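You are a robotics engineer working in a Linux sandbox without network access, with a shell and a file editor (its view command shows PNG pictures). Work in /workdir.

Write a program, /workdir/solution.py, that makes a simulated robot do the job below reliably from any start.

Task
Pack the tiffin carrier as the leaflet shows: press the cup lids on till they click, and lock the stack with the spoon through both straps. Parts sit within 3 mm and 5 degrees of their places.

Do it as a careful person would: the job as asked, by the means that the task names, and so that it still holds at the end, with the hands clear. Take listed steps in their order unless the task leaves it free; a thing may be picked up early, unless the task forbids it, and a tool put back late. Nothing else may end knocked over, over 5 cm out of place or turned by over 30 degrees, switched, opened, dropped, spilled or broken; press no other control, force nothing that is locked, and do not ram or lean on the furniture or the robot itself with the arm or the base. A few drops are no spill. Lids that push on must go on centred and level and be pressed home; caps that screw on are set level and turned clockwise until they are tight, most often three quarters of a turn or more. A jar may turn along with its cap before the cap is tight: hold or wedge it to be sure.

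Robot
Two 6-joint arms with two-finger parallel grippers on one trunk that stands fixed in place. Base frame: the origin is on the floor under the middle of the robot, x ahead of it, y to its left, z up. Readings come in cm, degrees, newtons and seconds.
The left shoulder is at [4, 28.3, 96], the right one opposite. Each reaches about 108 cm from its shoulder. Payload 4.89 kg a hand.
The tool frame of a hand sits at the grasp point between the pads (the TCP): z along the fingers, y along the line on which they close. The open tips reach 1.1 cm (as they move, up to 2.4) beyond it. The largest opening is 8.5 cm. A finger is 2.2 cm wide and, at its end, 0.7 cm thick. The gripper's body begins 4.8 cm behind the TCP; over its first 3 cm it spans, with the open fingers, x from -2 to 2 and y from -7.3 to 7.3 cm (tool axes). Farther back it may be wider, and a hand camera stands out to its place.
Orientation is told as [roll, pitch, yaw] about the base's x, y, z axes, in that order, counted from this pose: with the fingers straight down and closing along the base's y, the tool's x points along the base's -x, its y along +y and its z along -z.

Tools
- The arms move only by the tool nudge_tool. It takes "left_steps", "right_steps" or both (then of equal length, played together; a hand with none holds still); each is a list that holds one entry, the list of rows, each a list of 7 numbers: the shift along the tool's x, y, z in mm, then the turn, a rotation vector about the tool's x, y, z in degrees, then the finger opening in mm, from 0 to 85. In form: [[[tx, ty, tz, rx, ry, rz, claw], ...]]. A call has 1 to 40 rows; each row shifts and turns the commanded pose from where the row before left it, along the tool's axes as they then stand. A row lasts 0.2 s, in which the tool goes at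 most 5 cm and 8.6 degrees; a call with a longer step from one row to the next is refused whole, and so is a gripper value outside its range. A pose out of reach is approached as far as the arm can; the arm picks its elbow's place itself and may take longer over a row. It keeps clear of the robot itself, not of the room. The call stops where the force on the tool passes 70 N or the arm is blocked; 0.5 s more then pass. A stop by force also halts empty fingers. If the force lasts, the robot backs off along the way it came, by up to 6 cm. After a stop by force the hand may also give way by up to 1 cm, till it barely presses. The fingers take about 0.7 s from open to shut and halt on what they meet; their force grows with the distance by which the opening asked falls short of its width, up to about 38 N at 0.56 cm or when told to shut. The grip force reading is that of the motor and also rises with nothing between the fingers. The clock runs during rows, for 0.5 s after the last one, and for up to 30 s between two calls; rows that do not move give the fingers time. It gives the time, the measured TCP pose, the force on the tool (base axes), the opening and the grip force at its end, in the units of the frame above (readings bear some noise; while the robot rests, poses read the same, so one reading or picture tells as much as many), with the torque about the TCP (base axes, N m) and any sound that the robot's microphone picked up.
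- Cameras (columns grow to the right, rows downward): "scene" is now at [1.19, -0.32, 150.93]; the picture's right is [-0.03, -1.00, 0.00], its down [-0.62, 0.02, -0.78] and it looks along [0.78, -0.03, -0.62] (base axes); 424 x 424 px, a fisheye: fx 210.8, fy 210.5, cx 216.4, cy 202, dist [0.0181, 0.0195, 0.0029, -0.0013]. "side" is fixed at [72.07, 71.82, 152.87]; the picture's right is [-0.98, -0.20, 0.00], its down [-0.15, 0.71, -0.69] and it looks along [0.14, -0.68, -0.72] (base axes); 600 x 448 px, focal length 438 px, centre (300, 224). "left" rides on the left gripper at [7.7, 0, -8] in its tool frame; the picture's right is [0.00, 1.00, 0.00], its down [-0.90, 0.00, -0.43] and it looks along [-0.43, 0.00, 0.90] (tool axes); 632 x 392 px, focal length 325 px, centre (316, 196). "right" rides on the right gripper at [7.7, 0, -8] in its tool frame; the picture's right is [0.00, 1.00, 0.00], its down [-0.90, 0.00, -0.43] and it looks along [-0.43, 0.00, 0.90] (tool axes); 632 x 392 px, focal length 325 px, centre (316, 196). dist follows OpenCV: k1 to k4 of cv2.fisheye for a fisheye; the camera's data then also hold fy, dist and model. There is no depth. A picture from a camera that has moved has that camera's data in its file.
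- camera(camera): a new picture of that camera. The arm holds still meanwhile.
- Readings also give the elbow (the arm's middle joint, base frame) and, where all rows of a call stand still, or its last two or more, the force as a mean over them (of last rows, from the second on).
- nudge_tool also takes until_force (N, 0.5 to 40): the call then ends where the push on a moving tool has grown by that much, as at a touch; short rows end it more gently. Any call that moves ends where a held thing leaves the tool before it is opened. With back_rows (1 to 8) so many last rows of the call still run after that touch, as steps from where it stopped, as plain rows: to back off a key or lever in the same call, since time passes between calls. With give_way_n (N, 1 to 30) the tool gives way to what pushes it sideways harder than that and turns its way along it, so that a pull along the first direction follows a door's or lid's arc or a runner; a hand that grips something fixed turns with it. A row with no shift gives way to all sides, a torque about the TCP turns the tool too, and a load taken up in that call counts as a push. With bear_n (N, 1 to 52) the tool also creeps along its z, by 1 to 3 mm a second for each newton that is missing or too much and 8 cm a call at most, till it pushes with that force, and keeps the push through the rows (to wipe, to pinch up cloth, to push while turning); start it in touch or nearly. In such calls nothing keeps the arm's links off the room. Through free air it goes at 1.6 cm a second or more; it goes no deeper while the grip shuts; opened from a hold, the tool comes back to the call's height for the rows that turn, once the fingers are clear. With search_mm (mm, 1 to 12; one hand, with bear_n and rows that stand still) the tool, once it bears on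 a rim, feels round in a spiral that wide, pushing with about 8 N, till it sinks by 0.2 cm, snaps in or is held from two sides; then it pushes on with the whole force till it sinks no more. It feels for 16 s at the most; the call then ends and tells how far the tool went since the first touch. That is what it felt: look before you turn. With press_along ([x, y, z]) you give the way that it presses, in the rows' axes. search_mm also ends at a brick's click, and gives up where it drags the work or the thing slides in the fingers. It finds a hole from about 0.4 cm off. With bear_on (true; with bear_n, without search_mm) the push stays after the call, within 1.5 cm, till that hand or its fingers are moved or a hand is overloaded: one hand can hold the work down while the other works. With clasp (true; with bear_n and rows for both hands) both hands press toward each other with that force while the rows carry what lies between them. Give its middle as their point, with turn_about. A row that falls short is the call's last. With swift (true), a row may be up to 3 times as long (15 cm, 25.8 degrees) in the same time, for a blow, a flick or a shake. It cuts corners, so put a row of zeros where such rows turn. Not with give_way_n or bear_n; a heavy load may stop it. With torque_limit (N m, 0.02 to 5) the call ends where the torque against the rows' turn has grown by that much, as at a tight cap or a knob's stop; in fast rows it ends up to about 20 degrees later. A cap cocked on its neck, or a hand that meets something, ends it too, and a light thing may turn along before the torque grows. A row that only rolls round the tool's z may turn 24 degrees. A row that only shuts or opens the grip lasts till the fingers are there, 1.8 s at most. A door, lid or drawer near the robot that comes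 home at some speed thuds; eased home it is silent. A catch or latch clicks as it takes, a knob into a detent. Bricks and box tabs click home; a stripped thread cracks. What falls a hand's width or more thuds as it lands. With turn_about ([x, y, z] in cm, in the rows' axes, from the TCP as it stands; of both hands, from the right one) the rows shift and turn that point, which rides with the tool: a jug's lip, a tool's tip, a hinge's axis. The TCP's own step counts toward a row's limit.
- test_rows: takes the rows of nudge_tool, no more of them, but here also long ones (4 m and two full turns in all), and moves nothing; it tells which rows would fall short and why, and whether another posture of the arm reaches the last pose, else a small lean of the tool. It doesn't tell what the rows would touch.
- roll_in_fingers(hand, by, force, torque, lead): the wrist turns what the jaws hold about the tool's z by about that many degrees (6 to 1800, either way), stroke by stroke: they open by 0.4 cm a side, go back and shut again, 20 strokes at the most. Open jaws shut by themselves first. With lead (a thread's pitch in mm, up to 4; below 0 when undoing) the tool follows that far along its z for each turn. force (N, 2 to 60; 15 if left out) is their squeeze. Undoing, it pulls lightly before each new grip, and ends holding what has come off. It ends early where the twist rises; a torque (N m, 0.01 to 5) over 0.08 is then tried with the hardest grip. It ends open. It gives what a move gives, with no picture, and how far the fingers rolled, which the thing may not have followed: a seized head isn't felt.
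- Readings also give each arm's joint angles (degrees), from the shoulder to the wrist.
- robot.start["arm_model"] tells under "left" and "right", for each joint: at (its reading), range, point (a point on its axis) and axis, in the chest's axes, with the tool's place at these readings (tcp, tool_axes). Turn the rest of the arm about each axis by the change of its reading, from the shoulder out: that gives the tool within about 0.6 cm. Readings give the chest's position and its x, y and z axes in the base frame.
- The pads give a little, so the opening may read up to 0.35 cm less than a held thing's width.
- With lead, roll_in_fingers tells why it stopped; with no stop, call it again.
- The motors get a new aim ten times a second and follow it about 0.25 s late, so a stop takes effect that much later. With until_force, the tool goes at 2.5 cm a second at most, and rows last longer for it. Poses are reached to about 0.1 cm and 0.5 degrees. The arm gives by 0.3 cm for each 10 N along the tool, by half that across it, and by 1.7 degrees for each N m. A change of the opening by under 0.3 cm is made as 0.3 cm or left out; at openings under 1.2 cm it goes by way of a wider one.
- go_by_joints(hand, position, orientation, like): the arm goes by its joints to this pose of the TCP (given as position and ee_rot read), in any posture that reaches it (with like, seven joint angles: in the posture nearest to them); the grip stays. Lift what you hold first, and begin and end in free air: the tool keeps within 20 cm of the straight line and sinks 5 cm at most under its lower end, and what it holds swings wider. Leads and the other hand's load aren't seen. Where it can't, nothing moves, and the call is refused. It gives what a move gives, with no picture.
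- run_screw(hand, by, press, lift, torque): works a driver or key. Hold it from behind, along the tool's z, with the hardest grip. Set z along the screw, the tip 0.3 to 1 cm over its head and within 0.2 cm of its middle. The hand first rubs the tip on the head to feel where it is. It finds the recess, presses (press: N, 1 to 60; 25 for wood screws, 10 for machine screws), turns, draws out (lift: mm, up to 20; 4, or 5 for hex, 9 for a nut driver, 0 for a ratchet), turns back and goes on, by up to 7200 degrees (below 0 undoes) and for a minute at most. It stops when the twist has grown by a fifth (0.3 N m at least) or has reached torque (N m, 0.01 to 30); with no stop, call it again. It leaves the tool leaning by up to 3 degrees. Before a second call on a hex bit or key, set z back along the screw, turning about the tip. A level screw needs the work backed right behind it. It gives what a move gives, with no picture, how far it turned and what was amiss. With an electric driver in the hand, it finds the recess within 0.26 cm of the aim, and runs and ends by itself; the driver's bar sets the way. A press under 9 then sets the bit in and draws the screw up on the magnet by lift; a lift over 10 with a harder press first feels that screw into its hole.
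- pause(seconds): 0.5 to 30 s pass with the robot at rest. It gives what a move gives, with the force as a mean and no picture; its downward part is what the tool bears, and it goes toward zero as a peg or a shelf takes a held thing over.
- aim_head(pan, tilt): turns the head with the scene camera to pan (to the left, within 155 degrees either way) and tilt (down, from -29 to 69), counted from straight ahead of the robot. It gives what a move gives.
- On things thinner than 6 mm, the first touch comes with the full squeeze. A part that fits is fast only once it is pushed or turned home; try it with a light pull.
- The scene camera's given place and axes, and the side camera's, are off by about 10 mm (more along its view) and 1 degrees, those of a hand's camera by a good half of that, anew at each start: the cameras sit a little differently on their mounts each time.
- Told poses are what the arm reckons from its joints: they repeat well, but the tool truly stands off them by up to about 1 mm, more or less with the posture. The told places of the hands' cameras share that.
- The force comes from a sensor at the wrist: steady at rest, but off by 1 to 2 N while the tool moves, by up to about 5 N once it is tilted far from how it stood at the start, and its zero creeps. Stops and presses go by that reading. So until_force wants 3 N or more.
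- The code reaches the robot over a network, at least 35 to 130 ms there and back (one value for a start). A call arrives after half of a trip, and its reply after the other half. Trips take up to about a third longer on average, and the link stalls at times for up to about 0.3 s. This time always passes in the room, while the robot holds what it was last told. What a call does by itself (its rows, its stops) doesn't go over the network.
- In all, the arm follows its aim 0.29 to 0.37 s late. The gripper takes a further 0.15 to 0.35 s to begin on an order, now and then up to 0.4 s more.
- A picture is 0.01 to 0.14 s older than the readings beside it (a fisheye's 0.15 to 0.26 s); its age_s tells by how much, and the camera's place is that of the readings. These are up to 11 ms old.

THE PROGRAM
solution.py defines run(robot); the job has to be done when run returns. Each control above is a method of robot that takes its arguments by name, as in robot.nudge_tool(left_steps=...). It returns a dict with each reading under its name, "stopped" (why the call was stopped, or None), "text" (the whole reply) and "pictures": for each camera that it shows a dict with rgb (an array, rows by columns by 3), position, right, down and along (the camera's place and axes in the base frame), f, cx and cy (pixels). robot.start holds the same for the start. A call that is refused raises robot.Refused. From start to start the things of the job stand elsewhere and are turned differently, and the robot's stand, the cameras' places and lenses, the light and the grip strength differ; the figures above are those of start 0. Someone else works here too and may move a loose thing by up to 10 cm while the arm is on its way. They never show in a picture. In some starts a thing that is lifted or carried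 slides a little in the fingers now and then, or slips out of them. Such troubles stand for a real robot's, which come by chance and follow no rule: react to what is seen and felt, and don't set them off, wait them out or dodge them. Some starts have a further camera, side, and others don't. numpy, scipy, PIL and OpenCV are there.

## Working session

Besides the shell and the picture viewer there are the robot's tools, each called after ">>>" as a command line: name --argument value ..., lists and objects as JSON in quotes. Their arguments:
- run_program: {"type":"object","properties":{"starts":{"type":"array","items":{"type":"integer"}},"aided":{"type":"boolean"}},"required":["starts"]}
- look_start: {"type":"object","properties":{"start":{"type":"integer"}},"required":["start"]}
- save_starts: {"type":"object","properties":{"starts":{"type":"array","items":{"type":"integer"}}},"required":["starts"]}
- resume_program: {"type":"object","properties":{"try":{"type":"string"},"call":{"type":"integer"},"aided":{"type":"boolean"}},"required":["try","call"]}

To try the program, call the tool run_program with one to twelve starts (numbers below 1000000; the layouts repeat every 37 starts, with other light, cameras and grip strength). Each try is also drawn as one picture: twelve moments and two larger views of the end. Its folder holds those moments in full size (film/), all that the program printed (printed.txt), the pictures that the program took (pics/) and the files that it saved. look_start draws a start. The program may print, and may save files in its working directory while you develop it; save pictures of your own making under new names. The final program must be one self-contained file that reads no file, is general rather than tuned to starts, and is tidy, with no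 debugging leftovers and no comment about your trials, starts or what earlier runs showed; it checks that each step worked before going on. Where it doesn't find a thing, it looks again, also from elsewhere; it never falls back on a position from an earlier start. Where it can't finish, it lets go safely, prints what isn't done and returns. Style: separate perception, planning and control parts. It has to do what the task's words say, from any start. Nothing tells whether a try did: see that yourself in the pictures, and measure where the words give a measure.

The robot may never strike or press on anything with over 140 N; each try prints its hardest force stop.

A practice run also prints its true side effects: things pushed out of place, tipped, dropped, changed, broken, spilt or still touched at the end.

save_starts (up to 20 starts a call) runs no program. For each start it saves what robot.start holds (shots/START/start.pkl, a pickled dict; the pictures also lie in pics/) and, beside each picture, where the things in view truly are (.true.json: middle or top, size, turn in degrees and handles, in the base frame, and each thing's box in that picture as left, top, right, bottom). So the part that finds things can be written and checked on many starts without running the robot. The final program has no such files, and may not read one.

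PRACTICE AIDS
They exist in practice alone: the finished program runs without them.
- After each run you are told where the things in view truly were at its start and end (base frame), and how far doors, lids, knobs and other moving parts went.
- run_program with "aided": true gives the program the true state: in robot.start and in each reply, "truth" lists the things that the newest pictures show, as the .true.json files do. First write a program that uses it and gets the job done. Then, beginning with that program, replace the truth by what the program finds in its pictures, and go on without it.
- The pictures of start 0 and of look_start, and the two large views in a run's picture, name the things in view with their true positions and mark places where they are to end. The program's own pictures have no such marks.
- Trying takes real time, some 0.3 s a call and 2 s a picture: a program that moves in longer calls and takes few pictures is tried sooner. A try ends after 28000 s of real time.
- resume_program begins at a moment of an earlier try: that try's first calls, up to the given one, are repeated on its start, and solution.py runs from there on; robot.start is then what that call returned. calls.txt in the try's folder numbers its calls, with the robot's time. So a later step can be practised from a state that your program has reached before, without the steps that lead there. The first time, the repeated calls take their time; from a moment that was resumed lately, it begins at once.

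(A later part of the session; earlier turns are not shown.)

View /workdir/runs/085_start232/film.png

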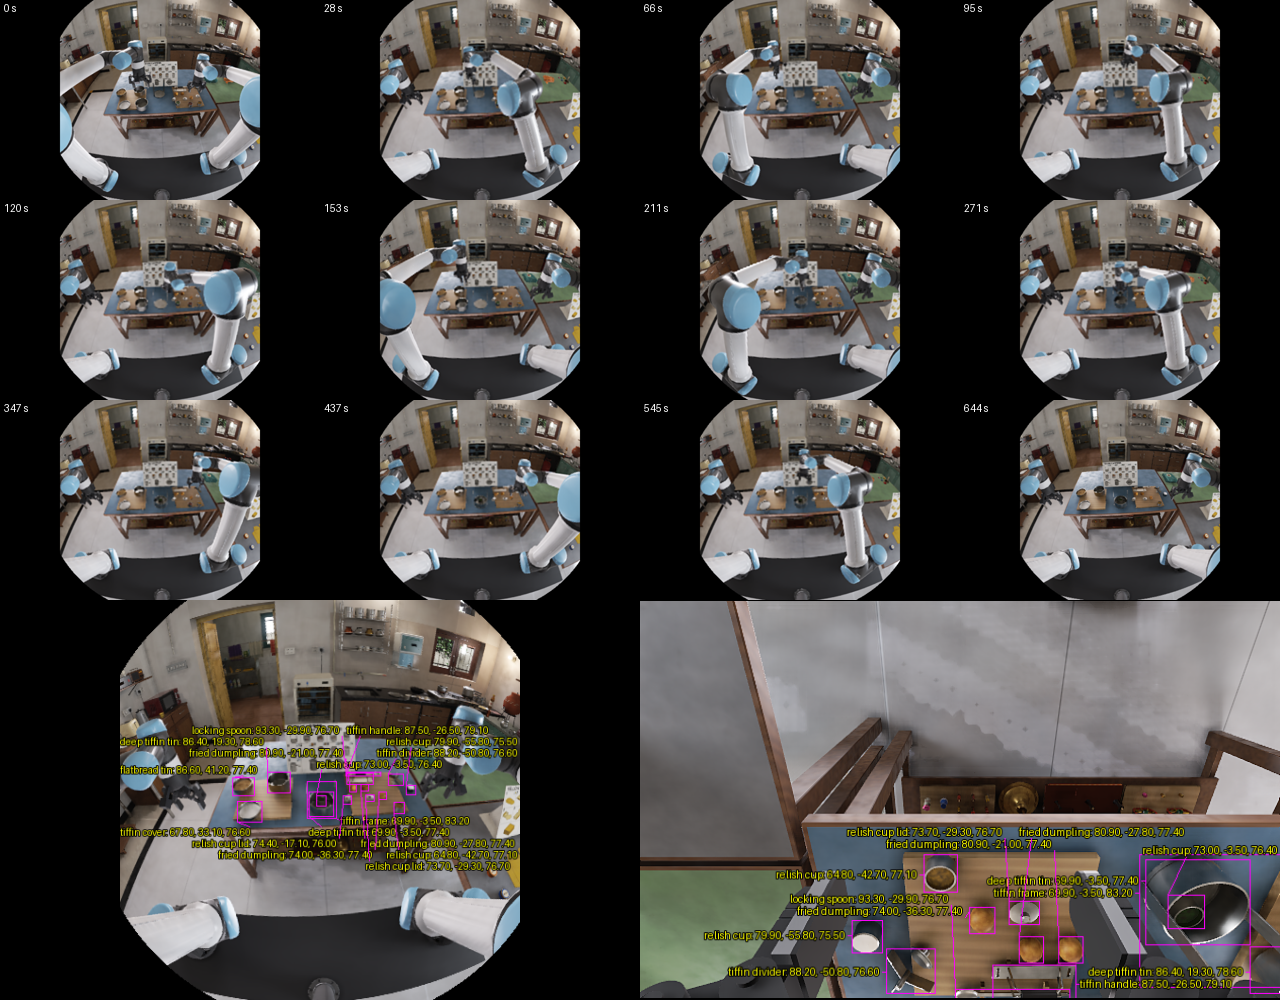

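```bash
cd /workdir; wc -l solution.py; ls runs | tail -15; tail -40 runs/085_start232/printed.txt; ls runs/085_start232/pics | tail -60 | tr '\n' ' '
```

```text
2378 solution.py
084_start227
084_start228
084_start251
085_start229
085_start230
085_start231
085_start232
085_start233
085_start234
085_start235
085_start236
085_start237
085_start238
085_start239
085_start240
Setback: the cup slipped out of the fingers.
Setback: the cup slipped out of the fingers.
Stopped: the lid can't be found. Not done: green relish, red relish, yellow relish, lid of the green relish, lid of the red relish, lid of the yellow relish, second deep tin, divider, dumpling 1, dumpling 2, dumpling 3, flatbread tin, cover, handle, spoon
284_right.json 284_right.png 286_right.json 286_right.png 288_right.json 288_right.png 290_right.json 290_right.png 292_right.json 292_right.png 295_right.json 295_right.png 297_right.json 297_right.png 299_right.json 299_right.png 301_right.json 301_right.png 303_right.json 303_right.png 306_right.json 306_right.png 312_left.json 312_left.png 314_left.json 314_left.png 316_left.json 316_left.png 318_left.json 318_left.png 320_left.json 320_left.png 322_left.json 322_left.png 324_left.json 324_left.png 326_left.json 326_left.png 328_left.json 328_left.png 331_left.json 331_left.png 334_left.json 334_left.png 336_left.json 336_left.png 338_left.json 338_left.png 340_left.json 340_left.png 342_left.json 342_left.png 344_left.json 344_left.png 346_left.json 346_left.png 348_left.json 348_left.png 350_left.json 350_left.png 
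```

```bash
cd /workdir; grep -n "def \|^class " src/p6*.py | head -100; grep -n "def looks_right\|def find_parts\|def look_over" src/*.py
```

```text
7:class Unfinished(Exception):
18:class Job:
19:    def __init__(self, robot):
34:    def travel(self, arm, goal, opening=None):
41:    def route(self, arm, goal, opening):
51:    def nearest_arm(self, point):
54:    def look_round(self, arm, target, distance, rolls):
71:    def locate_boards(self):
82:    def survey(self):
109:    def look_over(self, spot, turn):
120:    def look_inside(self):
129:    def search(self):
146:    def follow(self, part, views, freedom, slack=0.5):
162:    def measure_stack(self, views, yaw):
171:    def find_stack(self):
183:    def check_open_tin(self, views):
192:    def inspect(self):
209:    def examine(self, dumpling):
231:    def take_stock(self):
249:    def grasp(self, part, plan):
278:    def bring(self, arm, target):
280:        def way():
294:    def enter(self, arm, outer, near):
304:    def seat(self, arm, target):
306:        def lowered(offset):
324:    def put(self, arm, target):
332:    def set_down(self, arm, spots):
341:    def free_hands(self):
352:    def try_shift(self, part, spots):
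361:    def shift(self, part, spots):
374:    def stand_up(self, part):
384:    def clear_stack(self):
392:    def fetch(self, step, offset=np.eye(4)):
394:        def target():
410:    def loosen(self, step):
429:    def thread(self, arm, seat, start, end, enough):
434:        def at(short):
451:    def leave_spoon(self, arm, step):
458:    def set_up_frame(self, step):
470:    def install(self, step):
475:    def close_cup(self, step):
492:    def start_spoon(self, step):
504:    def finish_spoon(self, step):
525:    def lock(self, step):
526:        def threaded():
535:    def is_done(self, step, tries):
543:    def complete(self, tier):
561:    def do(self):
566:    def leave(self):
580:def run(robot):
src/p3_perception.py:419:def looks_right(part, views):
src/p3_perception.py:451:def find_parts(wanted, views, centre, half_size, known=(), props=(), tolerance=0.5, height=9, in_tin=False):
src/p6_job.py:109:    def look_over(self, spot, turn):
```

```bash
cd /workdir; cat src/p6_job.py
```

```text
# ======================================================================================
# The job
# ======================================================================================

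class Unfinished(Exception):
    """The job can't go on."""


PARKED = {"left": pose([42, 40, 108], FINGERS_DOWN), "right": pose([42, -40, 108], FINGERS_DOWN)}
ATTEMPTS = 10
CLOSE_ENOUGH = 0.65  # share of the allowed error above which a part is put right
CRAMPED = 0.2  # the merit of a way into an open tin below which the fingers may tip the tin
TIPPED = 2.2  # degrees; a tin with one side of its foot on the rim below leans by more than this


class Job:
    def __init__(self, robot):
        self.robot = robot
        self.arms = {side: Arm(robot, side) for side in ARM_BASE}
        self.ready = []  # the sides whose cameras are calibrated
        self.busy = None  # the arm that moved last
        self.scene = None
        self.doubtful = []  # spots that need another look
        self.origin = None  # the pose from which a part was last picked up
        self.stack_views = []  # of the stack as it is now; none if it has been touched since
        self.stack_lost = False
        self.eased = []  # the steps for which a part has been put where it can be gripped better
        self.rolls_left = 6  # how often a dumpling may still be turned toward upright

    # ---- moving about

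    def travel(self, arm, goal, opening=None):
        """Take the hand through free air, with the other one out of its way."""
        for other in self.arms.values():
            if other is not arm and norm(other.place - place_of(PARKED[other.side])) > 2:
                self.route(other, PARKED[other.side], WIDE_OPEN)
        self.route(arm, goal, opening)

    def route(self, arm, goal, opening):
        self.busy = arm
        arm.withdraw()
        corners = plan_route(Space(self.scene, arm.side), arm.pose, goal, max(arm.width, opening or 0), arm.held)
        if corners is None:
            raise NoWay("there is no clear way")
        if opening is not None:
            arm.claw = opening
        arm.move(corners)

    def nearest_arm(self, point):
        return self.arms[min(self.ready, key=lambda side: norm(point - ARM_BASE[side]))]

    def look_round(self, arm, target, distance, rolls):
        """Views of the target from several sides."""
        if posture(arm.side, arm.pose).roll * (rolls[-1] - rolls[0]) > 0:
            rolls = rolls[::-1]
        opening, views = None if arm.held else WIDE_OPEN, []
        for roll in rolls:
            tool = plan_view(Space(self.scene, arm.side), target, distance, roll, opening or arm.width, arm.held)
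            if tool is not None:
                with contextlib.suppress(NoWay):
                    self.travel(arm, tool, opening)
                    views.append(arm.look())
        if len(views) < 2:
            raise NoWay("the camera can't get there")
        return views

    # ---- finding the parts

    def locate_boards(self):
        pictures = [picture for name, picture in self.robot.start["pictures"].items() if name != "side"]
        for pan in (0, 40, -40, None):
            boards = find_boards(pictures)
            if min(board.score for board in boards) > 0.1:
                return boards
            if pan is not None:
                self.robot.aim_head(pan=pan, tilt=42)
                pictures.append(self.robot.camera(camera="scene")["pictures"]["scene"])
        raise Unfinished("the boards with the parts can't be seen")

    def survey(self):
        """Look over both boards and the gap between them, and calibrate the cameras on the way."""
        self.scene = scene = Scene(self.locate_boards())
        self.origin = scene.table
        gap_views = []
        for board, shapes, half_size in zip(scene.boards, (SMALL_PARTS, TINS), (32, 36)):
            arm = self.arms[min(ARM_BASE, key=lambda side: norm(board.place - ARM_BASE[side]))]
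            views = self.look_round(arm, board.middle, half_size + 6, range(-150, 151, 60))
            way = np.sign(posture(arm.side, arm.pose).roll)
            views += self.look_round(arm, place_of(scene.table), half_size + 6, (80 * way, -20 * way))
            gap_views += views[-2:]
            if arm.side not in self.ready:
                calibrate_by_pads(views)
                calibrate_by_board(views, board)
                plain = [shape for shape in shapes if shape in (CUP, HANDLE, *TINS)]
                calibrate(views, find_parts(plain, views, board.pose, half_size, tolerance=1.5))
            found = find_parts(shapes, views, board.pose, half_size, scene.loose, [board])
            if arm.side not in self.ready:
                calibrate(views, [part for part in found if part.shape is not DUMPLING], 0.2)
                self.ready.append(arm.side)
            scene.loose += found
            for part in found:
                self.follow(part, views, leeway(part.shape), 0.2)
            for seen in find_parts([board.shape], views, board.pose, 24, height=2):
                board.pose = level_pose([*seen.place[:2], TABLE_HEIGHT], yaw_of(seen.pose))
        scene.loose += find_parts([FRAME], gap_views, scene.table, 26, scene.parts())

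    def look_over(self, spot, turn):
        """Check the parts round a spot on the table, and look there for those that are missing."""
        scene = self.scene
        centre = level_pose([*spot[:2], TABLE_HEIGHT], yaw_of(scene.table))
        views = self.look_round(self.nearest_arm(spot), place_of(centre), 34, np.arange(-140, 141, 70) + turn)
        for part in [part for part in scene.loose if norm((part.place - spot)[:2]) < 14]:
            if not self.follow(part, views, leeway(part.shape)):
                scene.remove(part)
        if scene.missing():
            scene.loose += find_parts(scene.missing(), views, centre, 22, scene.parts(), scene.boards)

    def look_inside(self):
        """Look for the missing parts in the open top of the stack."""
        scene = self.scene
        floor = scene.stack.pose @ pose(place_of(scene.waiting()[0].seat)[2] * UP)
        known = [part for part in scene.parts() if part.shape in (CLOSED_CUP, *scene.missing())]
        finds = find_parts(scene.missing(), self.stack_views, floor, 8, known, [scene.stack], tolerance=3,
                           in_tin=True)
        scene.loose += [part for part in finds if scene.in_stack(part.place)]

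    def search(self):
        """Look at the doubtful spots, and then all over the table while a part is missing."""
        scene = self.scene
        while self.doubtful:
            self.look_over(self.doubtful.pop(), 0)
        everywhere = [apply(scene.table, [x, y, 0]) for y in (-42, -22, 0, 22, 42) for x in (-7, 7)]
        everywhere.sort(key=lambda spot: norm(spot - place_of(self.origin)))
        for number, spot in enumerate([place_of(self.origin), *everywhere]):
            if scene.missing():
                with contextlib.suppress(NoWay):
                    self.look_over(spot, 3 * number)
            if scene.missing() and scene.stack and number == 0:
                self.look_inside()
            self.clear_stack()
        if scene.missing():
            raise Unfinished(f"the {scene.missing()[0].name} can't be found")

    def follow(self, part, views, freedom, slack=0.5):
        """Refine a part's pose from the views; tells whether they bear it out."""
        others = self.scene.parts(without=part)
        seen = fit(part, views, freedom, others, slack)
        if distance_between(seen, part) > 2 * slack:
            seen = fit(seen, views, freedom, others, slack)
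        if seen.score < min(part.shape.least_score, part.shape.kind.least_score) - 0.07:
            return False
        if part.shape.kind is DUMPLING and not looks_right(seen, views):
            return False
        level = settled(seen, self.scene.rest_heights(seen))
        if level:
            seen = fit(level, views, leeway(part.shape, height=0.001, tilt=0.01), others, slack=0.2)
        part.pose, part.score = seen.pose, seen.score
        return True

    def measure_stack(self, views, yaw):
        """The stack as the views show it, turned by about this much at most."""
        stack = self.scene.stack
        seen = fit(stack, views, [1.0, 1.0, 0.3, 0.01, 0.01, yaw], self.scene.parts(without=stack))
        if seen.score < 0.33:
            self.stack_lost = True
            raise Setback("the carrier isn't where it was")
        return seen

    def find_stack(self):
        """Look for a stack that has been moved. If it is still the bare frame, that is to be set up anew."""
        scene = self.scene
        views = self.look_round(self.busy, scene.stack.middle, 34, range(-140, 141, 70))
        finds = find_parts([scene.stack.shape], views, scene.stack.pose, 14, height=scene.stack.shape.height)
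        if not finds:
            raise Setback("the carrier can't be found")
        scene.move_stack(finds[0])
        self.stack_lost = False
        if scene.done == [FOOTING] and not scene.packed:
            scene.loose, scene.stack, scene.done = [*scene.loose, scene.stack], None, []

    def check_open_tin(self, views):
        """Take up the step of the tin that is being filled again, if the tin has been tipped off its seat."""
        scene, step = self.scene, self.scene.open_tin()
        if step:
            others = [Part(FRAME, scene.stack.pose), *scene.packed.values()]
            tin = fit(Part(step.shape, scene.seat_of(step)), views, leeway(step.shape), others)
            if tin.score > step.shape.least_score and tilt_of(tin.pose) > TIPPED:
                scene.reopen(step, tin)

    def inspect(self):
        """Measure the stack and what lies open in it."""
        scene = self.scene
        top = max((part.middle[2] for part in scene.packed.values()), default=scene.stack.middle[2])
        views = self.look_round(self.busy, np.append(scene.stack.place[:2], top), 26, (-115, 0, 115))
        self.check_open_tin(views)
        scene.move_stack(self.measure_stack(views, yaw=10.0))
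        for part in list(scene.packed.values()):
            if not self.follow(part, views, leeway(part.shape)):
                scene.remove(part)
        handle = scene.packed.get(CROWN)
        if handle and misfit(handle, scene.seat_of(CROWN)) < 2.5:  # it hides the straps that it sits on
            seen = handle.pose
            scene.move_stack(replace(scene.stack, pose=level_pose(scene.stack.place, yaw_of(seen))))
            handle.pose = seen
        self.stack_views = views

    def examine(self, dumpling):
        """See from close by whether a dumpling has rolled off its flat bottom, and note it in its shape."""
        arm, views = self.nearest_arm(dumpling.place), []
        space = Space(self.scene, arm.side)
        tools = [plan_close_view(space, dumpling.middle, side) for side in range(0, 360, 45)]
        for tool in sorted((tool for tool in tools if tool is not None), key=lambda T: posture(arm.side, T).roll):
            with contextlib.suppress(NoWay):
                self.travel(arm, tool, WIDE_OPEN)
                views.append(arm.look())
        tilt, way = 0, 0
        if len(views) > 2:
            if not self.follow(dumpling, views, leeway(DUMPLING, tilt=0.01)):
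                self.scene.remove(dumpling)
                raise Setback("the dumpling isn't where it was")
            tilt, way = roll_of(fit(dumpling, views, leeway(DUMPLING, tilt=0.01), slack=0.2), views)
        if tilt and not self.rolls_left:
            print("A dumpling can't be stood on its flat bottom, and is packed as it lies.")
            tilt = 0
        self.rolls_left -= tilt > 0
        dumpling.shape, dumpling.pose = ROLLED.get(tilt, DUMPLING), level_pose(dumpling.place, way)
        dumpling.examined = True

    def take_stock(self):
        """Free the hands and make sure where everything is."""
        if self.stack_lost:
            self.find_stack()
        self.free_hands()
        if self.scene.stack and not self.stack_views:
            self.inspect()
        self.search()
        for part in self.scene.loose:
            if part.shape.kind is DUMPLING and self.scene.waiting()[0] in DUMPLINGS and not part.examined:
                self.examine(part)
            if part.shape in RIGHTING:
                part.examined = False
                self.stand_up(part)
                raise Setback(f"the {part.shape.kind.name} had fallen over")

    # ---- handling

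    def grasp(self, part, plan):
        """Close the fingers on the part, after two looks at it on the way."""
        arm, scene = self.arms[plan.side], self.scene
        inside, views, self.stack_views = scene.in_stack(part.place), [], []
        freedom = leeway(part.shape, height=0.1, tilt=0.7)
        for stop in (0, 1, 2):
            way = way_to(scene, part.shape, part.pose, plan.grasp)
            if stop == 0:
                self.travel(arm, way[0], scene.opening_for(part))
            else:
                arm.way_out = way[stop - 1::-1]
                if arm.feel([way[stop]], 6.0, 0.5):
                    scene.felt += [] if inside else [apply(arm.pose, finger_ends(arm.width))]
                    raise Setback(f"the hand touched something on its way to the {part.shape.name}")
            if stop < 2:
                views.append(arm.look())
                seen = self.follow(replace(part), views[-1:], freedom) and self.follow(part, views, freedom)
                if not seen and inside:  # little of it shows in there, so go by the stack
                    scene.move_stack(self.measure_stack(views, yaw=0.1))
                elif not seen:
                    scene.remove(part)
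                    raise Setback(f"the {part.shape.name} isn't where it was")
        self.origin, scene.felt = part.pose, []
        arm.take_hold(part, plan.grasp)
        scene.remove(part)
        if not inside:
            arm.way_out = arm.way_out[:1]
        return arm

    def bring(self, arm, target):
        """Carry the held part to just before target(), a pose that is measured anew on the way."""
        def way():
            return way_to(self.scene, arm.held.shape, target(), inverse(arm.held.pose))

        inside = self.scene.in_stack(place_of(target()))
        self.travel(arm, way()[0 if inside else 1])
        views = [arm.look()]
        if inside:
            if arm.slide() > 0.7:
                raise Setback(f"the {arm.held.shape.name} has slid in the fingers")
            self.scene.move_stack(self.measure_stack(views, yaw=0.1))
            self.enter(arm, *way()[:2])
            self.scene.move_stack(self.measure_stack([*views, arm.look()], yaw=0.1))
        arm.way_out = way()[1::-1]

    def enter(self, arm, outer, near):
        """Go down between the straps; where the part lands on one of them, try a little to the side."""
        for aside in (0, 0.2, -0.2, 0.35, -0.35):
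            offset = aside * self.scene.stack.pose[:3, 0]
            arm.way_out = [shifted(outer, offset)]
            arm.creep(arm.way_out)
            if not arm.feel([shifted(near, offset)], 5.0, 0.25):
                return
        raise Setback(f"the {arm.held.shape.name} won't go in between the straps")

    def seat(self, arm, target):
        """Set the held part on its seat; where it comes to rest too high, try a little to the side."""
        def lowered(offset):
            goal = shifted(target @ inverse(arm.held.pose), self.scene.stack.pose[:3, :2] @ offset)
            return arm.lower(goal, seating.rim)

        seating, heights = SEATINGS.get(arm.held.shape, Seating([(0, 0)])), []
        for offset in seating.offsets:
            heights.append(lowered(offset))
            if heights[-1] < max(seating.too_high, min(heights[0] - 0.3, 0.8)):
                return
            arm.creep([shifted(arm.pose, max(0.35, seating.rim + 0.8 - heights[-1]) * UP)])
            before = arm.held.pose
            arm.look()
            if tilt_of(inverse(before) @ arm.held.pose) > 10:
                raise Setback(f"the {arm.held.shape.name} has swung in the fingers")
        if min(heights) > 0.8:
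            raise Setback(f"the {arm.held.shape.name} won't go down")
        lowered(seating.offsets[np.argmin(heights)])

    def put(self, arm, target):
        """Set the held part down at a pose on the table and take the hand away. Gives the part."""
        self.bring(arm, lambda: target)
        arm.lower(target @ inverse(arm.held.pose))
        part = arm.let_go()
        arm.withdraw()
        return part

    def set_down(self, arm, spots):
        """Put the held part at the first of these poses that the hand can get to."""
        for in_hand, spot in itertools.product((arm.held.pose, arm.as_taken), spots):
            arm.held.pose = in_hand
            turn = plan_turn(self.scene, arm.side, arm.held, spot)
            if turn is not None:
                return self.scene.loose.append(self.put(arm, spot @ turned(UP, turn)))
        raise Unfinished(f"there is no free place for the {arm.held.shape.name}")

    def free_hands(self):
        """Put a held part back where it came from, if it lay level on the table there, or else near by."""
        for arm in self.arms.values():
            arm.withdraw()
            if arm.held:
                spots, place = free_spots(self.scene, arm.held, self.origin), place_of(self.origin)
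                if tilt_of(self.origin) < 1 and place[2] < TABLE_HEIGHT + 3 and not self.scene.in_stack(place):
                    spots.insert(0, self.origin)
                self.set_down(arm, spots)
                self.doubtful.append(self.scene.loose[-1].place)

    def try_shift(self, part, spots):
        """Stand a part level on the first of these spots that it can be taken to. Tells whether there is one."""
        for number, spot in enumerate(spots):
            plan = plan_transfer(self.scene, self.ready, part, spot, alongs=GRIPS[part.shape].alongs)
            if plan:
                self.set_down(self.grasp(part, plan), spots[number:])
                return True
        return False

    def shift(self, part, spots):
        """Take a part to one of these spots. If it is hemmed in, take a neighbour away and look for it anew."""
        scene = self.scene
        if self.try_shift(part, spots):
            return
        for other in scene.neighbours(part):
            away = shifted(other.pose, 10 * unit((other.place - part.place) * (X + Y)))
            if self.try_shift(other, free_spots(scene, other, away)):
                break
        scene.remove(part)
        self.origin, scene.felt = part.pose, []
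        raise Setback(f"the hands couldn't get at the {part.shape.name}")

    def stand_up(self, part):
        """Turn a fallen part toward upright and leave it to be found anew; or take it to where there is room."""
        plan = plan_righting(self.scene, self.ready, part)
        if plan is None:
            if part.shape.kind is DUMPLING:  # it can be shifted by any side
                part.shape = DUMPLING
            return self.shift(part, free_spots(self.scene, part, self.scene.table))
        transfer, target = plan
        self.origin = self.put(self.grasp(part, transfer), target).pose

    def clear_stack(self):
        """Take out what has dropped into the stack, unless it lies about where it belongs."""
        scene = self.scene
        for part in [part for part in scene.loose if scene.in_stack(part.place)]:
            if part.shape not in (SPOON, *FALLEN) and not scene.adopt(part):
                self.shift(part, free_spots(scene, part, part.pose))
                raise Setback(f"the {part.shape.name} had dropped into the carrier")

    def fetch(self, step, offset=np.eye(4)):
        """Bring a part for the step to just before its seat, or a pose off it. Gives the arm and that pose."""
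        def target():
            return scene.seat_of(step) @ offset @ turned(UP, plan.turn)

        scene = self.scene
        choosy = step in DUMPLINGS and step not in (*scene.packed, *self.eased)
        for part in scene.candidates(step):
            plan = plan_transfer(scene, self.ready, part, scene.seat_of(step) @ offset)
            if plan and not (choosy and plan.merit < CRAMPED):
                arm = self.grasp(part, plan)
                self.bring(arm, target)
                return arm, target()
        part = scene.candidates(step)[0]
        self.eased.append(step)
        self.shift(part, free_spots(scene, part, part.pose))
        raise Setback(f"the {part.shape.name} had to be put where it can be gripped")

    def loosen(self, step):
        """Hold a tin that sits badly level over its seat, turned so that a divider in it is the right way round.

        Lifted right out, it might catch on the straps.
        """
        scene, tin = self.scene, self.scene.packed[step]
        twist = sum(twist_of(part, scene.seat_of(other)) for other, part in scene.packed.items())
        target = level_pose(place_of(scene.seat_of(step)), yaw_of(tin.pose) - twist)
        plan = plan_transfer(scene, self.ready, tin, target, turns=[0])
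        if plan is None:
            raise Setback(f"the hands can't get at the {tin.shape.name}")
        arm = self.grasp(tin, plan)
        for part in scene.packed.values():
            part.pose = target @ inverse(tin.pose) @ part.pose
        arm.way_out = way_to(scene, tin.shape, target, plan.grasp)[1::-1]
        arm.creep([shifted(target, (tin.place[2] + 1 - place_of(target)[2]) * UP) @ plan.grasp], force=9.0)
        arm.look()
        return arm, target

    def thread(self, arm, seat, start, end, enough):
        """Slide the held spoon from `start` to `end` short of its seat; tells how far short it stays.

        Where it butts before it is in far enough, it is drawn back and aimed a little differently.
        """
        def at(short):
            return [threading_pose(seat, arm.held, short, *aim)]

        aim, aims, obstacle = np.zeros(2), [], np.inf
        while True:
            arm.feel(at(start), 4.0, 0.25)
            arm.way_out, free = at(LINED_UP), arm.force
            for short in steps(start, end, 2.6)[1:]:
                if arm.feel(at(short), 3.0, 0.07) or (arm.force - free) @ seat[:3, 0] > 2.5:
                    break
            short = arm.short_of(seat)
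            if short < obstacle - 1.2:
                obstacle, aims = short, list(aim + AIMS[1:])
            if short < enough or not aims:
                return short
            aim, start = aims.pop(0), obstacle + 1.1

    def leave_spoon(self, arm, step):
        """Let go of the spoon where it is in the straps."""
        arm.way_out = way_to(self.scene, arm.held.shape, arm.pose @ arm.held.pose, inverse(arm.held.pose))[1::-1]
        self.scene.packed[step] = replace(arm.let_go(), shape=THREADED_SPOON)

    # ---- the steps

    def set_up_frame(self, step):
        """Stand the frame near its site, well within reach. If there is no room for it, make some."""
        scene, frame = self.scene, self.scene.candidates(step)[0]
        spots = free_spots(scene, frame, scene.site)
        if not spots:
            others = [part for part in scene.loose if part is not frame]
            nearest = min(others, key=lambda part: norm(part.surface - place_of(scene.site)).min())
            return self.shift(nearest, free_spots(scene, nearest, nearest.pose))
        self.shift(frame, spots)
        scene.stack = Part(FRAME, level_pose([*scene.loose.pop().place[:2], TABLE_HEIGHT], yaw_of(scene.site)))
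        scene.done.append(step)

    def install(self, step):
        arm, target = self.loosen(step) if step.shape in TINS and step in self.scene.packed else self.fetch(step)
        self.seat(arm, target)
        self.scene.packed[step] = arm.let_go()

    def close_cup(self, step):
        """Press the lid on. That may shift the cup, so lift it by the lid and set it on its seat again."""
        scene = self.scene
        arm, target = self.fetch(step)
        arm.heard = ""
        self.seat(arm, target)
        if not arm.press_till_snap():
            raise Setback("the lid didn't click")
        scene.done.append(step)
        seat = scene.seat_of(step.cup)
        aside = (place_of(arm.pose @ arm.held.pose) - place_of(seat)) * (X + Y)
        arm.as_taken = inverse(arm.pose) @ shifted(seat, aside)
        arm.held = replace(scene.packed.pop(step.cup), shape=CLOSED_CUP, pose=arm.as_taken)
        arm.creep([shifted(arm.pose, 0.6 * UP)], force=9.0)
        self.seat(arm, seat)
        scene.packed[step.cup] = arm.let_go()

    def start_spoon(self, step):
        """Take the spoon by its stem and thread it till the fingers touch the near strap."""
        arm, target = self.fetch(step, pose(LINED_UP * X))
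        arm.creep([target @ inverse(arm.held.pose)])
        arm.look()
        seat = self.scene.seat_of(step)
        if not PAST_TOUCH < self.thread(arm, seat, LINED_UP, PAST_TOUCH - 0.3, THROUGH) < THROUGH + 0.8:
            jammed = arm.feel(arm.way_out, 3.5, 0.15) and arm.short_of(seat) < LINED_UP / 2
            if not jammed:
                raise Setback("the spoon didn't go into the straps")
        self.leave_spoon(arm, step)

    def finish_spoon(self, step):
        """Take the spoon by its bowl and slide it home. If it sags, its tip has missed the far strap."""
        scene, found, seat = self.scene, self.scene.candidates(step)[0], self.scene.seat_of(step)
        scene.remove(found)
        scene.packed[step] = spoon = replace(found, shape=THREADED_SPOON)
        plan = plan_transfer(scene, self.ready, spoon, seat)
        if plan is None:
            raise Setback("the hands can't get at the spoon")
        arm = self.grasp(spoon, plan)
        along = apply(inverse(spoon.pose), found.place)[0]  # as seen from all round, better than by two looks
        arm.held.pose = arm.held.pose @ pose(along * X)
        try:
            back = THROUGH + 1.5 - arm.short_of(seat)
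            if tilt_of(found.pose) > 4 and back > 0:
                arm.feel([shifted(arm.pose, back * found.pose[:3, 0])], 3.5, 0.15)
            self.thread(arm, seat, arm.short_of(seat), 0, PAST_TOUCH)
        finally:
            scene.packed[step] = spoon
            if arm.held:
                self.leave_spoon(arm, step)

    def lock(self, step):
        def threaded():
            return self.scene.candidates(step)[0].place[2] > TABLE_HEIGHT + 10

        if not threaded():
            self.start_spoon(step)
            self.take_stock()
        if threaded():
            self.finish_spoon(step)

    def is_done(self, step, tries):
        """A part that has been put right several times may be farther off, and so may a cup that is still open."""
        if step not in self.scene.packed:
            return step in self.scene.done
        part = self.scene.packed[step]
        allowed = CLOSE_ENOUGH + 0.15 * tries + 0.5 * (part.shape is CUP)
        return misfit(part, self.scene.seat_of(step)) < allowed

    def complete(self, tier):
        """Work at a group of steps till the pictures show that all of them are done."""
        methods = {FRAME: self.set_up_frame, LID: self.close_cup, SPOON: self.lock}
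        earlier, tries = STEPS[:STEPS.index(tier[0])], dict.fromkeys(STEPS, 0)
        for _ in range(ATTEMPTS + 3 * len(tier)):
            try:
                self.take_stock()
                self.scene.finish([step for step in earlier if self.is_done(step, tries[step])])
                step = next((step for step in earlier + tier if not self.is_done(step, tries[step])), None)
                if step is None:
                    return self.scene.finish(tier)
                tries[step] += step in self.scene.packed
                methods.get(step.shape, self.install)(step)
            except Setback as setback:
                print(f"Setback: {setback}.")
                self.doubtful = [self.busy.place]
        raise Unfinished("too many tries have failed")

    def do(self):
        self.survey()
        for tier in TIERS:
            self.complete(tier)

    def leave(self):
        """Put down what is held, at worst straight below the hand, and take both hands clear."""
        for _ in range(3):
            with contextlib.suppress(Setback, Unfinished):
                self.free_hands()
        for arm in self.arms.values():
            with contextlib.suppress(Setback):
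                if arm.held:
                    arm.way_out = [arm.pose]
                    arm.feel([shifted(arm.pose, (TABLE_HEIGHT - arm.place[2]) * UP)], 3.5, 0.25)
                    arm.let_go()
                self.route(arm, PARKED[arm.side], WIDE_OPEN)


def run(robot):
    job = Job(robot)
    try:
        job.do()
        print("The carrier is packed and locked.")
    except Exception as trouble:  # whatever it is, the hands are to end empty and clear
        done = job.scene.done if job.scene else []
        print(f"Stopped: {trouble}. Not done:", ", ".join(step.name for step in STEPS if step not in done))
    if job.scene:
        for step in job.scene.askew:
            print(f"The {step.name} seems to be more than 3 mm or 5 degrees off its place.")
        job.leave()
```

```bash
cd /workdir; sed -n 380,560p src/p3_perception.py; cat runs/085_start232/calls.txt | sed -n 150,360p | cut -c1-110 | awk 'NR%1==0' | head -120
```

```text
        for _ in range(count):
            i, j = np.unravel_index(best.argmax(), best.shape)
            T = shifted(stances[scores[:, i, j].argmax()], self.CELL * np.array([i, j, 0]))
            for doubt in (np.eye(4), *shape.doubts):
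                cell = np.int32(place_of(T @ doubt)[1::-1] / self.CELL + 0.5)
                cv2.circle(best, cell, int(1.2 / self.CELL), -1.0, -1)
            found.append(self.origin @ T)
        return found


def stances_of(shape):
    """The ways in which the shape may lie level, hang over a board's edge, and be caught on a tin's rim."""
    def grounded(T):
        return shifted(T, -apply(T, shape.surface)[:, 2].min() * UP)

    yaws = np.arange(0, shape.period, 50 / shape.radius) if shape.period else [0]
    return ([level_pose(height * UP, yaw) for height in shape.rests for yaw in yaws],
            [grounded(turned(heading(way), lean) @ turned(UP, yaw))
             for lean in shape.leans for way in range(0, 360, 45) for yaw in yaws],
            [grounded(turned(UP, yaw) @ turned(X, tilt)) for tilt in shape.hangs for yaw in range(0, 360, 9)])


def overlap(a, b):
    """The share of the smaller part's plan that the other part covers."""
    plans = [set(map(tuple, np.round(part.surface[:, :2]))) for part in (a, b)]
    return len(plans[0] & plans[1]) / min(map(len, plans))


def patch_colour(part, views):
    """The colour of the part's top, or None if no view shows it."""
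    def colours_in(view):
        return (sample(view.rgb, view.project(points)[None])[0, view.shows(points, blockers)] + 4) / view.cast

    points = apply(part.pose, part.shape.patch[:, :3])
    blockers = [] if part.shape.kind is DUMPLING else [part]  # a ball's patch lies inside it
    colours = np.vstack([colours_in(view) for view in views])
    return np.median(colours, axis=0) if len(colours) else None


def looks_right(part, views):
    """Food must be coloured and steel must be grey."""
    if part.shape.patch is None:
        return True
    colour = patch_colour(part, views)
    if colour is None:
        return False
    return (np.log(colour.max() / colour.min()) > 0.36) == part.shape.food


def refined(shape, guess, views, known):
    """The part that a rough guess leads to."""
    def support(T):
        return sum(match_edges(view, moved(T, shape.edges), 0.3).quality.sum() for view in views)

    part = Part(shape, guess)
    if shape.doubts:
        part = fit(part, views, leeway(shape, tilt=0.01), known, slack=0.5)
        part.pose = max((part.pose @ doubt for doubt in shape.doubts), key=support)
    ways_round = [part.pose @ turned(UP, yaw) for yaw in ((0, 180) if shape is LYING_CUP else (0,))]
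    return max((fit(Part(shape, T), views, leeway(shape), known, slack=0.5) for T in ways_round),
               key=lambda part: part.score)


def could_rest(part, floor, props, tolerance):
    """Whether the part stands on the floor or a board, and has one of the props to lean on if it leans."""
    lowest, tilt = part.surface[:, 2].min() - floor, tilt_of(part.pose)
    propped = any(norm(prop.surface - part.middle).min() < part.shape.size + 3 for prop in props)
    steepest = max([0, *part.shape.leans, *part.shape.hangs]) * propped + 20
    return min(abs(lowest - np.array([0, *part.shape.rests]))) < tolerance and tilt < steepest


def find_parts(wanted, views, centre, half_size, known=(), props=(), tolerance=0.5, height=9, in_tin=False):
    """Look for the wanted shapes within half_size of centre, a pose on the table top.

    The plain cases are taken first. What is missing then is sought in the space that is left,
    also fallen over, or leaning on a known part or one of the props.
    """
    volume = EdgeVolume(views, centre, half_size, height)
    found, missing = [], list(wanted)
    for thorough in (False, True):
        candidates = []
        for shape in [*dict.fromkeys(missing), *(shape for shape in FALLEN if thorough and shape.kind in missing)]:
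            count = missing.count(shape) + (7 if thorough else 3)
            least = shape.least_score if thorough else max(shape.least_score, 0.55)
            for stances in filter(None, stances_of(shape)[:1 + thorough * (1 + in_tin)]):
                for guess in volume.guesses(shape, stances, count, [*known, *found]):
                    part = refined(shape, guess, views, [*known, *found])
                    stable = could_rest(part, place_of(centre)[2], [*props, *known, *found], tolerance)
                    if part.score > least and stable and looks_right(part, views):
                        candidates.append(part)
        for part in sorted(candidates, key=lambda part: (part.shape is DUMPLING, -part.score)):
            allowed = 0.6 if thorough and part.score > 0.53 else 0.3  # a clear find may lie partly on another
            if part.shape.kind in missing and all(overlap(part, other) < allowed for other in [*known, *found]):
                found.append(part)
                missing.remove(part.shape.kind)
    for cup in (part for part in found if part.shape is CUP):
        red, green, _ = patch_colour(cup, views)
        cup.redness = np.log(red / green)
    return found


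def colours_at(picture, points):
    """What any camera's picture shows at these points, and whether they are in the picture."""
    local = apply(inverse(told_pose(picture)), points)
    if "dist" in picture:
        radius = norm(local[..., :2]) + 1e-9
        angle = np.arctan2(radius, local[..., 2])
        scale = angle * np.polyval([*picture["dist"][::-1], 1], angle ** 2) / radius
    else:
        scale = 1 / np.maximum(local[..., 2], 1e-3)
    focal = np.array([picture["f"], picture.get("fy", picture["f"])])
    pixels = focal * scale[..., None] * local[..., :2] + [picture["cx"] - 0.5, picture["cy"] - 0.5]
    inside = (pixels >= 0) & (pixels < np.array(picture["rgb"].shape[1::-1]) - 1)
    return sample(np.float32(picture["rgb"]), pixels), inside.all(-1) & (local[..., 2] > 0)


def warmth_at(pictures, points):
    """From -1 for blue to 1 for the colour of wood."""
    total, count = 0.0, 0.0
    for picture in pictures:
        rgb, seen = colours_at(picture, points)
        total += seen * np.clip(2 * np.log((rgb[..., 0] + 8) / (rgb[..., 2] + 8)), -1, 1)
        count += seen
    return np.float32(total / np.maximum(count, 1))


def best_match(pictures, poses, span, pattern):
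    """The score and the pose, within span of one of the poses, at which a warmth pattern fits best."""
    spans = [np.arange(-span - size // 2, span + size // 2 + 1) for size in pattern.shape]
    cells, results = grid(*spans, [0])[:, :, 0], []
    for T in poses:
        scores = cv2.matchTemplate(warmth_at(pictures, apply(T, cells)), np.float32(pattern), cv2.TM_CCORR)
        i, j = np.unravel_index(scores.argmax(), scores.shape)
        results.append((scores.max() / abs(pattern).sum(), T @ pose([i - span, j - span, 0])))
    return max(results, key=lambda result: result[0])


def find_boards(pictures):
    """The two wooden boards, right one first, as parts with a score."""
    x, y = np.moveaxis(abs(grid(np.arange(-19, 20), np.arange(-54, 55))), -1, 0)
    pair = np.where(np.maximum(x, abs(y - BOARD_SPACING / 2)) <= BOARD_SIZE / 2, 1.0, -1.0)
    single = np.where(np.maximum(x, y) <= BOARD_SIZE / 2, 0.6, -1.0)[:, 35:-35]
    ahead = pose([80, 0, TABLE_HEIGHT + BOARD_THICKNESS])
    _, middle = best_match(pictures, [turned(UP, yaw) @ ahead for yaw in range(-90, 91, 3)], 45, pair)
    boards = []
    for shape, offset in zip(BOARDS, (-BOARD_SPACING / 2, BOARD_SPACING / 2)):
        poses = [middle @ level_pose(offset * Y, yaw) for yaw in range(-12, 13)]
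        score, top = best_match(pictures, poses, 7, single)
        boards.append(Part(shape, shifted(top, -BOARD_THICKNESS * UP), score))
    return boards
150 357.4 s nudge_tool
151 358.8 s nudge_tool
152 358.9 s camera
153 360.4 s nudge_tool
154 364.4 s nudge_tool
155 364.6 s camera
156 367.4 s nudge_tool
157 367.5 s camera
158 370.5 s nudge_tool
159 370.7 s camera
160 373.7 s nudge_tool
161 373.9 s camera
162 376.9 s nudge_tool
163 377.1 s camera
164 380.2 s nudge_tool
165 380.4 s camera
166 393.8 s nudge_tool
167 395.5 s nudge_tool
168 395.6 s camera
169 399.3 s nudge_tool
170 399.4 s camera
171 402.1 s nudge_tool
172 404.4 s nudge_tool
173 405.7 s nudge_tool
174 408.3 s nudge_tool
175 410.5 s nudge_tool
176 415.2 s nudge_tool
177 416.6 s nudge_tool
178 416.8 s camera
179 420.8 s nudge_tool
180 421.0 s camera
181 425.0 s nudge_tool
182 426.4 s nudge_tool
183 426.6 s camera
184 428.1 s nudge_tool
185 430.8 s nudge_tool
186 430.9 s camera
187 434.0 s nudge_tool
188 434.1 s camera
189 437.2 s nudge_tool
190 437.4 s camera
191 440.4 s nudge_tool
192 440.6 s camera
193 443.7 s nudge_tool
194 443.8 s camera
195 446.8 s nudge_tool
196 446.9 s camera
197 450.0 s nudge_tool
198 450.2 s camera
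199 453.3 s nudge_tool
200 453.5 s camera
201 456.6 s nudge_tool
202 456.7 s camera
203 459.8 s nudge_tool
204 459.9 s camera
205 463.9 s nudge_tool
206 464.0 s camera
207 467.1 s nudge_tool
208 467.3 s camera
209 470.3 s nudge_tool
210 470.5 s camera
211 473.6 s nudge_tool
212 473.7 s camera
213 476.7 s nudge_tool
214 476.9 s camera
215 480.5 s nudge_tool
216 480.6 s camera
217 483.7 s nudge_tool
218 483.8 s camera
219 486.9 s nudge_tool
220 487.0 s camera
221 490.1 s nudge_tool
222 490.2 s camera
223 493.2 s nudge_tool
224 493.4 s camera
225 497.9 s nudge_tool
226 498.1 s camera
227 501.2 s nudge_tool
228 501.3 s camera
229 504.4 s nudge_tool
230 504.5 s camera
231 507.5 s nudge_tool
232 507.7 s camera
233 510.7 s nudge_tool
234 510.8 s camera
235 514.3 s nudge_tool
236 514.4 s camera
237 517.5 s nudge_tool
238 517.7 s camera
239 520.7 s nudge_tool
240 520.9 s camera
241 523.9 s nudge_tool
242 524.0 s camera
243 527.1 s nudge_tool
244 527.3 s camera
245 531.8 s nudge_tool
246 532.0 s camera
247 535.1 s nudge_tool
248 535.2 s camera
249 538.4 s nudge_tool
250 538.6 s camera
251 541.7 s nudge_tool
252 541.8 s camera
253 544.9 s nudge_tool
254 545.0 s camera
255 547.9 s nudge_tool
256 548.0 s camera
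257 551.1 s nudge_tool
258 551.2 s camera
259 554.3 s nudge_tool
260 554.5 s camera
261 557.5 s nudge_tool
262 557.7 s camera
263 559.2 s nudge_tool
264 562.2 s nudge_tool
265 562.3 s camera
266 565.0 s nudge_tool
267 569.9 s nudge_tool
268 575.4 s nudge_tool
269 577.2 s nudge_tool
```

```bash
cd /workdir; cat dev/mont.py; ls runs/085_start232; ls runs/085_start232/pics/*.png | xargs -n1 basename | tr '\n' ' '; python3 dev/mont.py /tmp/m232a.png 0.6 0 4 $(ls runs/085_start232/pics/*.png | awk -F/ '{n=$NF+0; if (n>=130 && n<=204) print}' | tail -28)
```

```text
import sys,cv2,numpy as np
# mont.py out scale rot cols files...
out=sys.argv[1]; sc=float(sys.argv[2]); rot=int(sys.argv[3]); cols=int(sys.argv[4])
ims=[]
for f in sys.argv[5:]:
    im=cv2.imread(f)
    if rot: im=im[::-1,::-1]
    im=cv2.resize(im,None,fx=sc,fy=sc,interpolation=cv2.INTER_CUBIC if sc>1 else cv2.INTER_AREA).copy()
    cv2.putText(im,f.split('/')[-1],(4,14),0,0.45,(0,255,255),1)
    ims.append(im)
h=max(i.shape[0] for i in ims); w=max(i.shape[1] for i in ims)
rows=(len(ims)+cols-1)//cols
W=np.zeros((rows*h,cols*w,3),np.uint8)
for k,i in enumerate(ims): W[k//cols*h:k//cols*h+i.shape[0],k%cols*w:k%cols*w+i.shape[1]]=i
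cv2.imwrite(out,W)
calls.txt
film
film.png
pics
printed.txt
solution.py
000_left.png 000_right.png 000_scene.png 000_side.png 005_right.png 007_right.png 010_right.png 012_right.png 015_right.png 017_right.png 020_right.png 022_right.png 029_left.png 031_left.png 034_left.png 036_left.png 039_left.png 041_left.png 045_left.png 048_left.png 055_right.png 058_right.png 065_right.png 078_right.png 081_right.png 083_right.png 090_left.png 092_left.png 102_left.png 107_left.png 119_left.png 121_left.png 124_left.png 130_right.png 132_right.png 141_right.png 146_right.png 158_right.png 162_right.png 165_right.png 169_right.png 171_right.png 181_right.png 185_right.png 188_right.png 191_right.png 193_right.png 195_right.png 197_right.png 199_right.png 203_right.png 205_right.png 214_right.png 216_right.png 219_right.png 222_right.png 224_right.png 227_right.png 229_right.png 231_right.png 233_right.png 235_right.png 237_right.png 239_right.png 241_right.png 244_right.png 246_right.png 248_right.png 250_right.png 252_right.png 254_right.png 256_right.png 258_right.png 261_right.png 263_right.png 265_right.png 267_right.png 269_right.png 271_right.png 273_right.png 275_right.png 278_right.png 280_right.png 282_right.png 284_right.png 286_right.png 288_right.png 290_right.png 292_right.png 295_right.png 297_right.png 299_right.png 301_right.png 303_right.png 306_right.png 312_left.png 314_left.png 316_left.png 318_left.png 320_left.png 322_left.png 324_left.png 326_left.png 328_left.png 331_left.png 334_left.png 336_left.png 338_left.png 340_left.png 342_left.png 344_left.png 346_left.png 348_left.png 350_left.png 
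```

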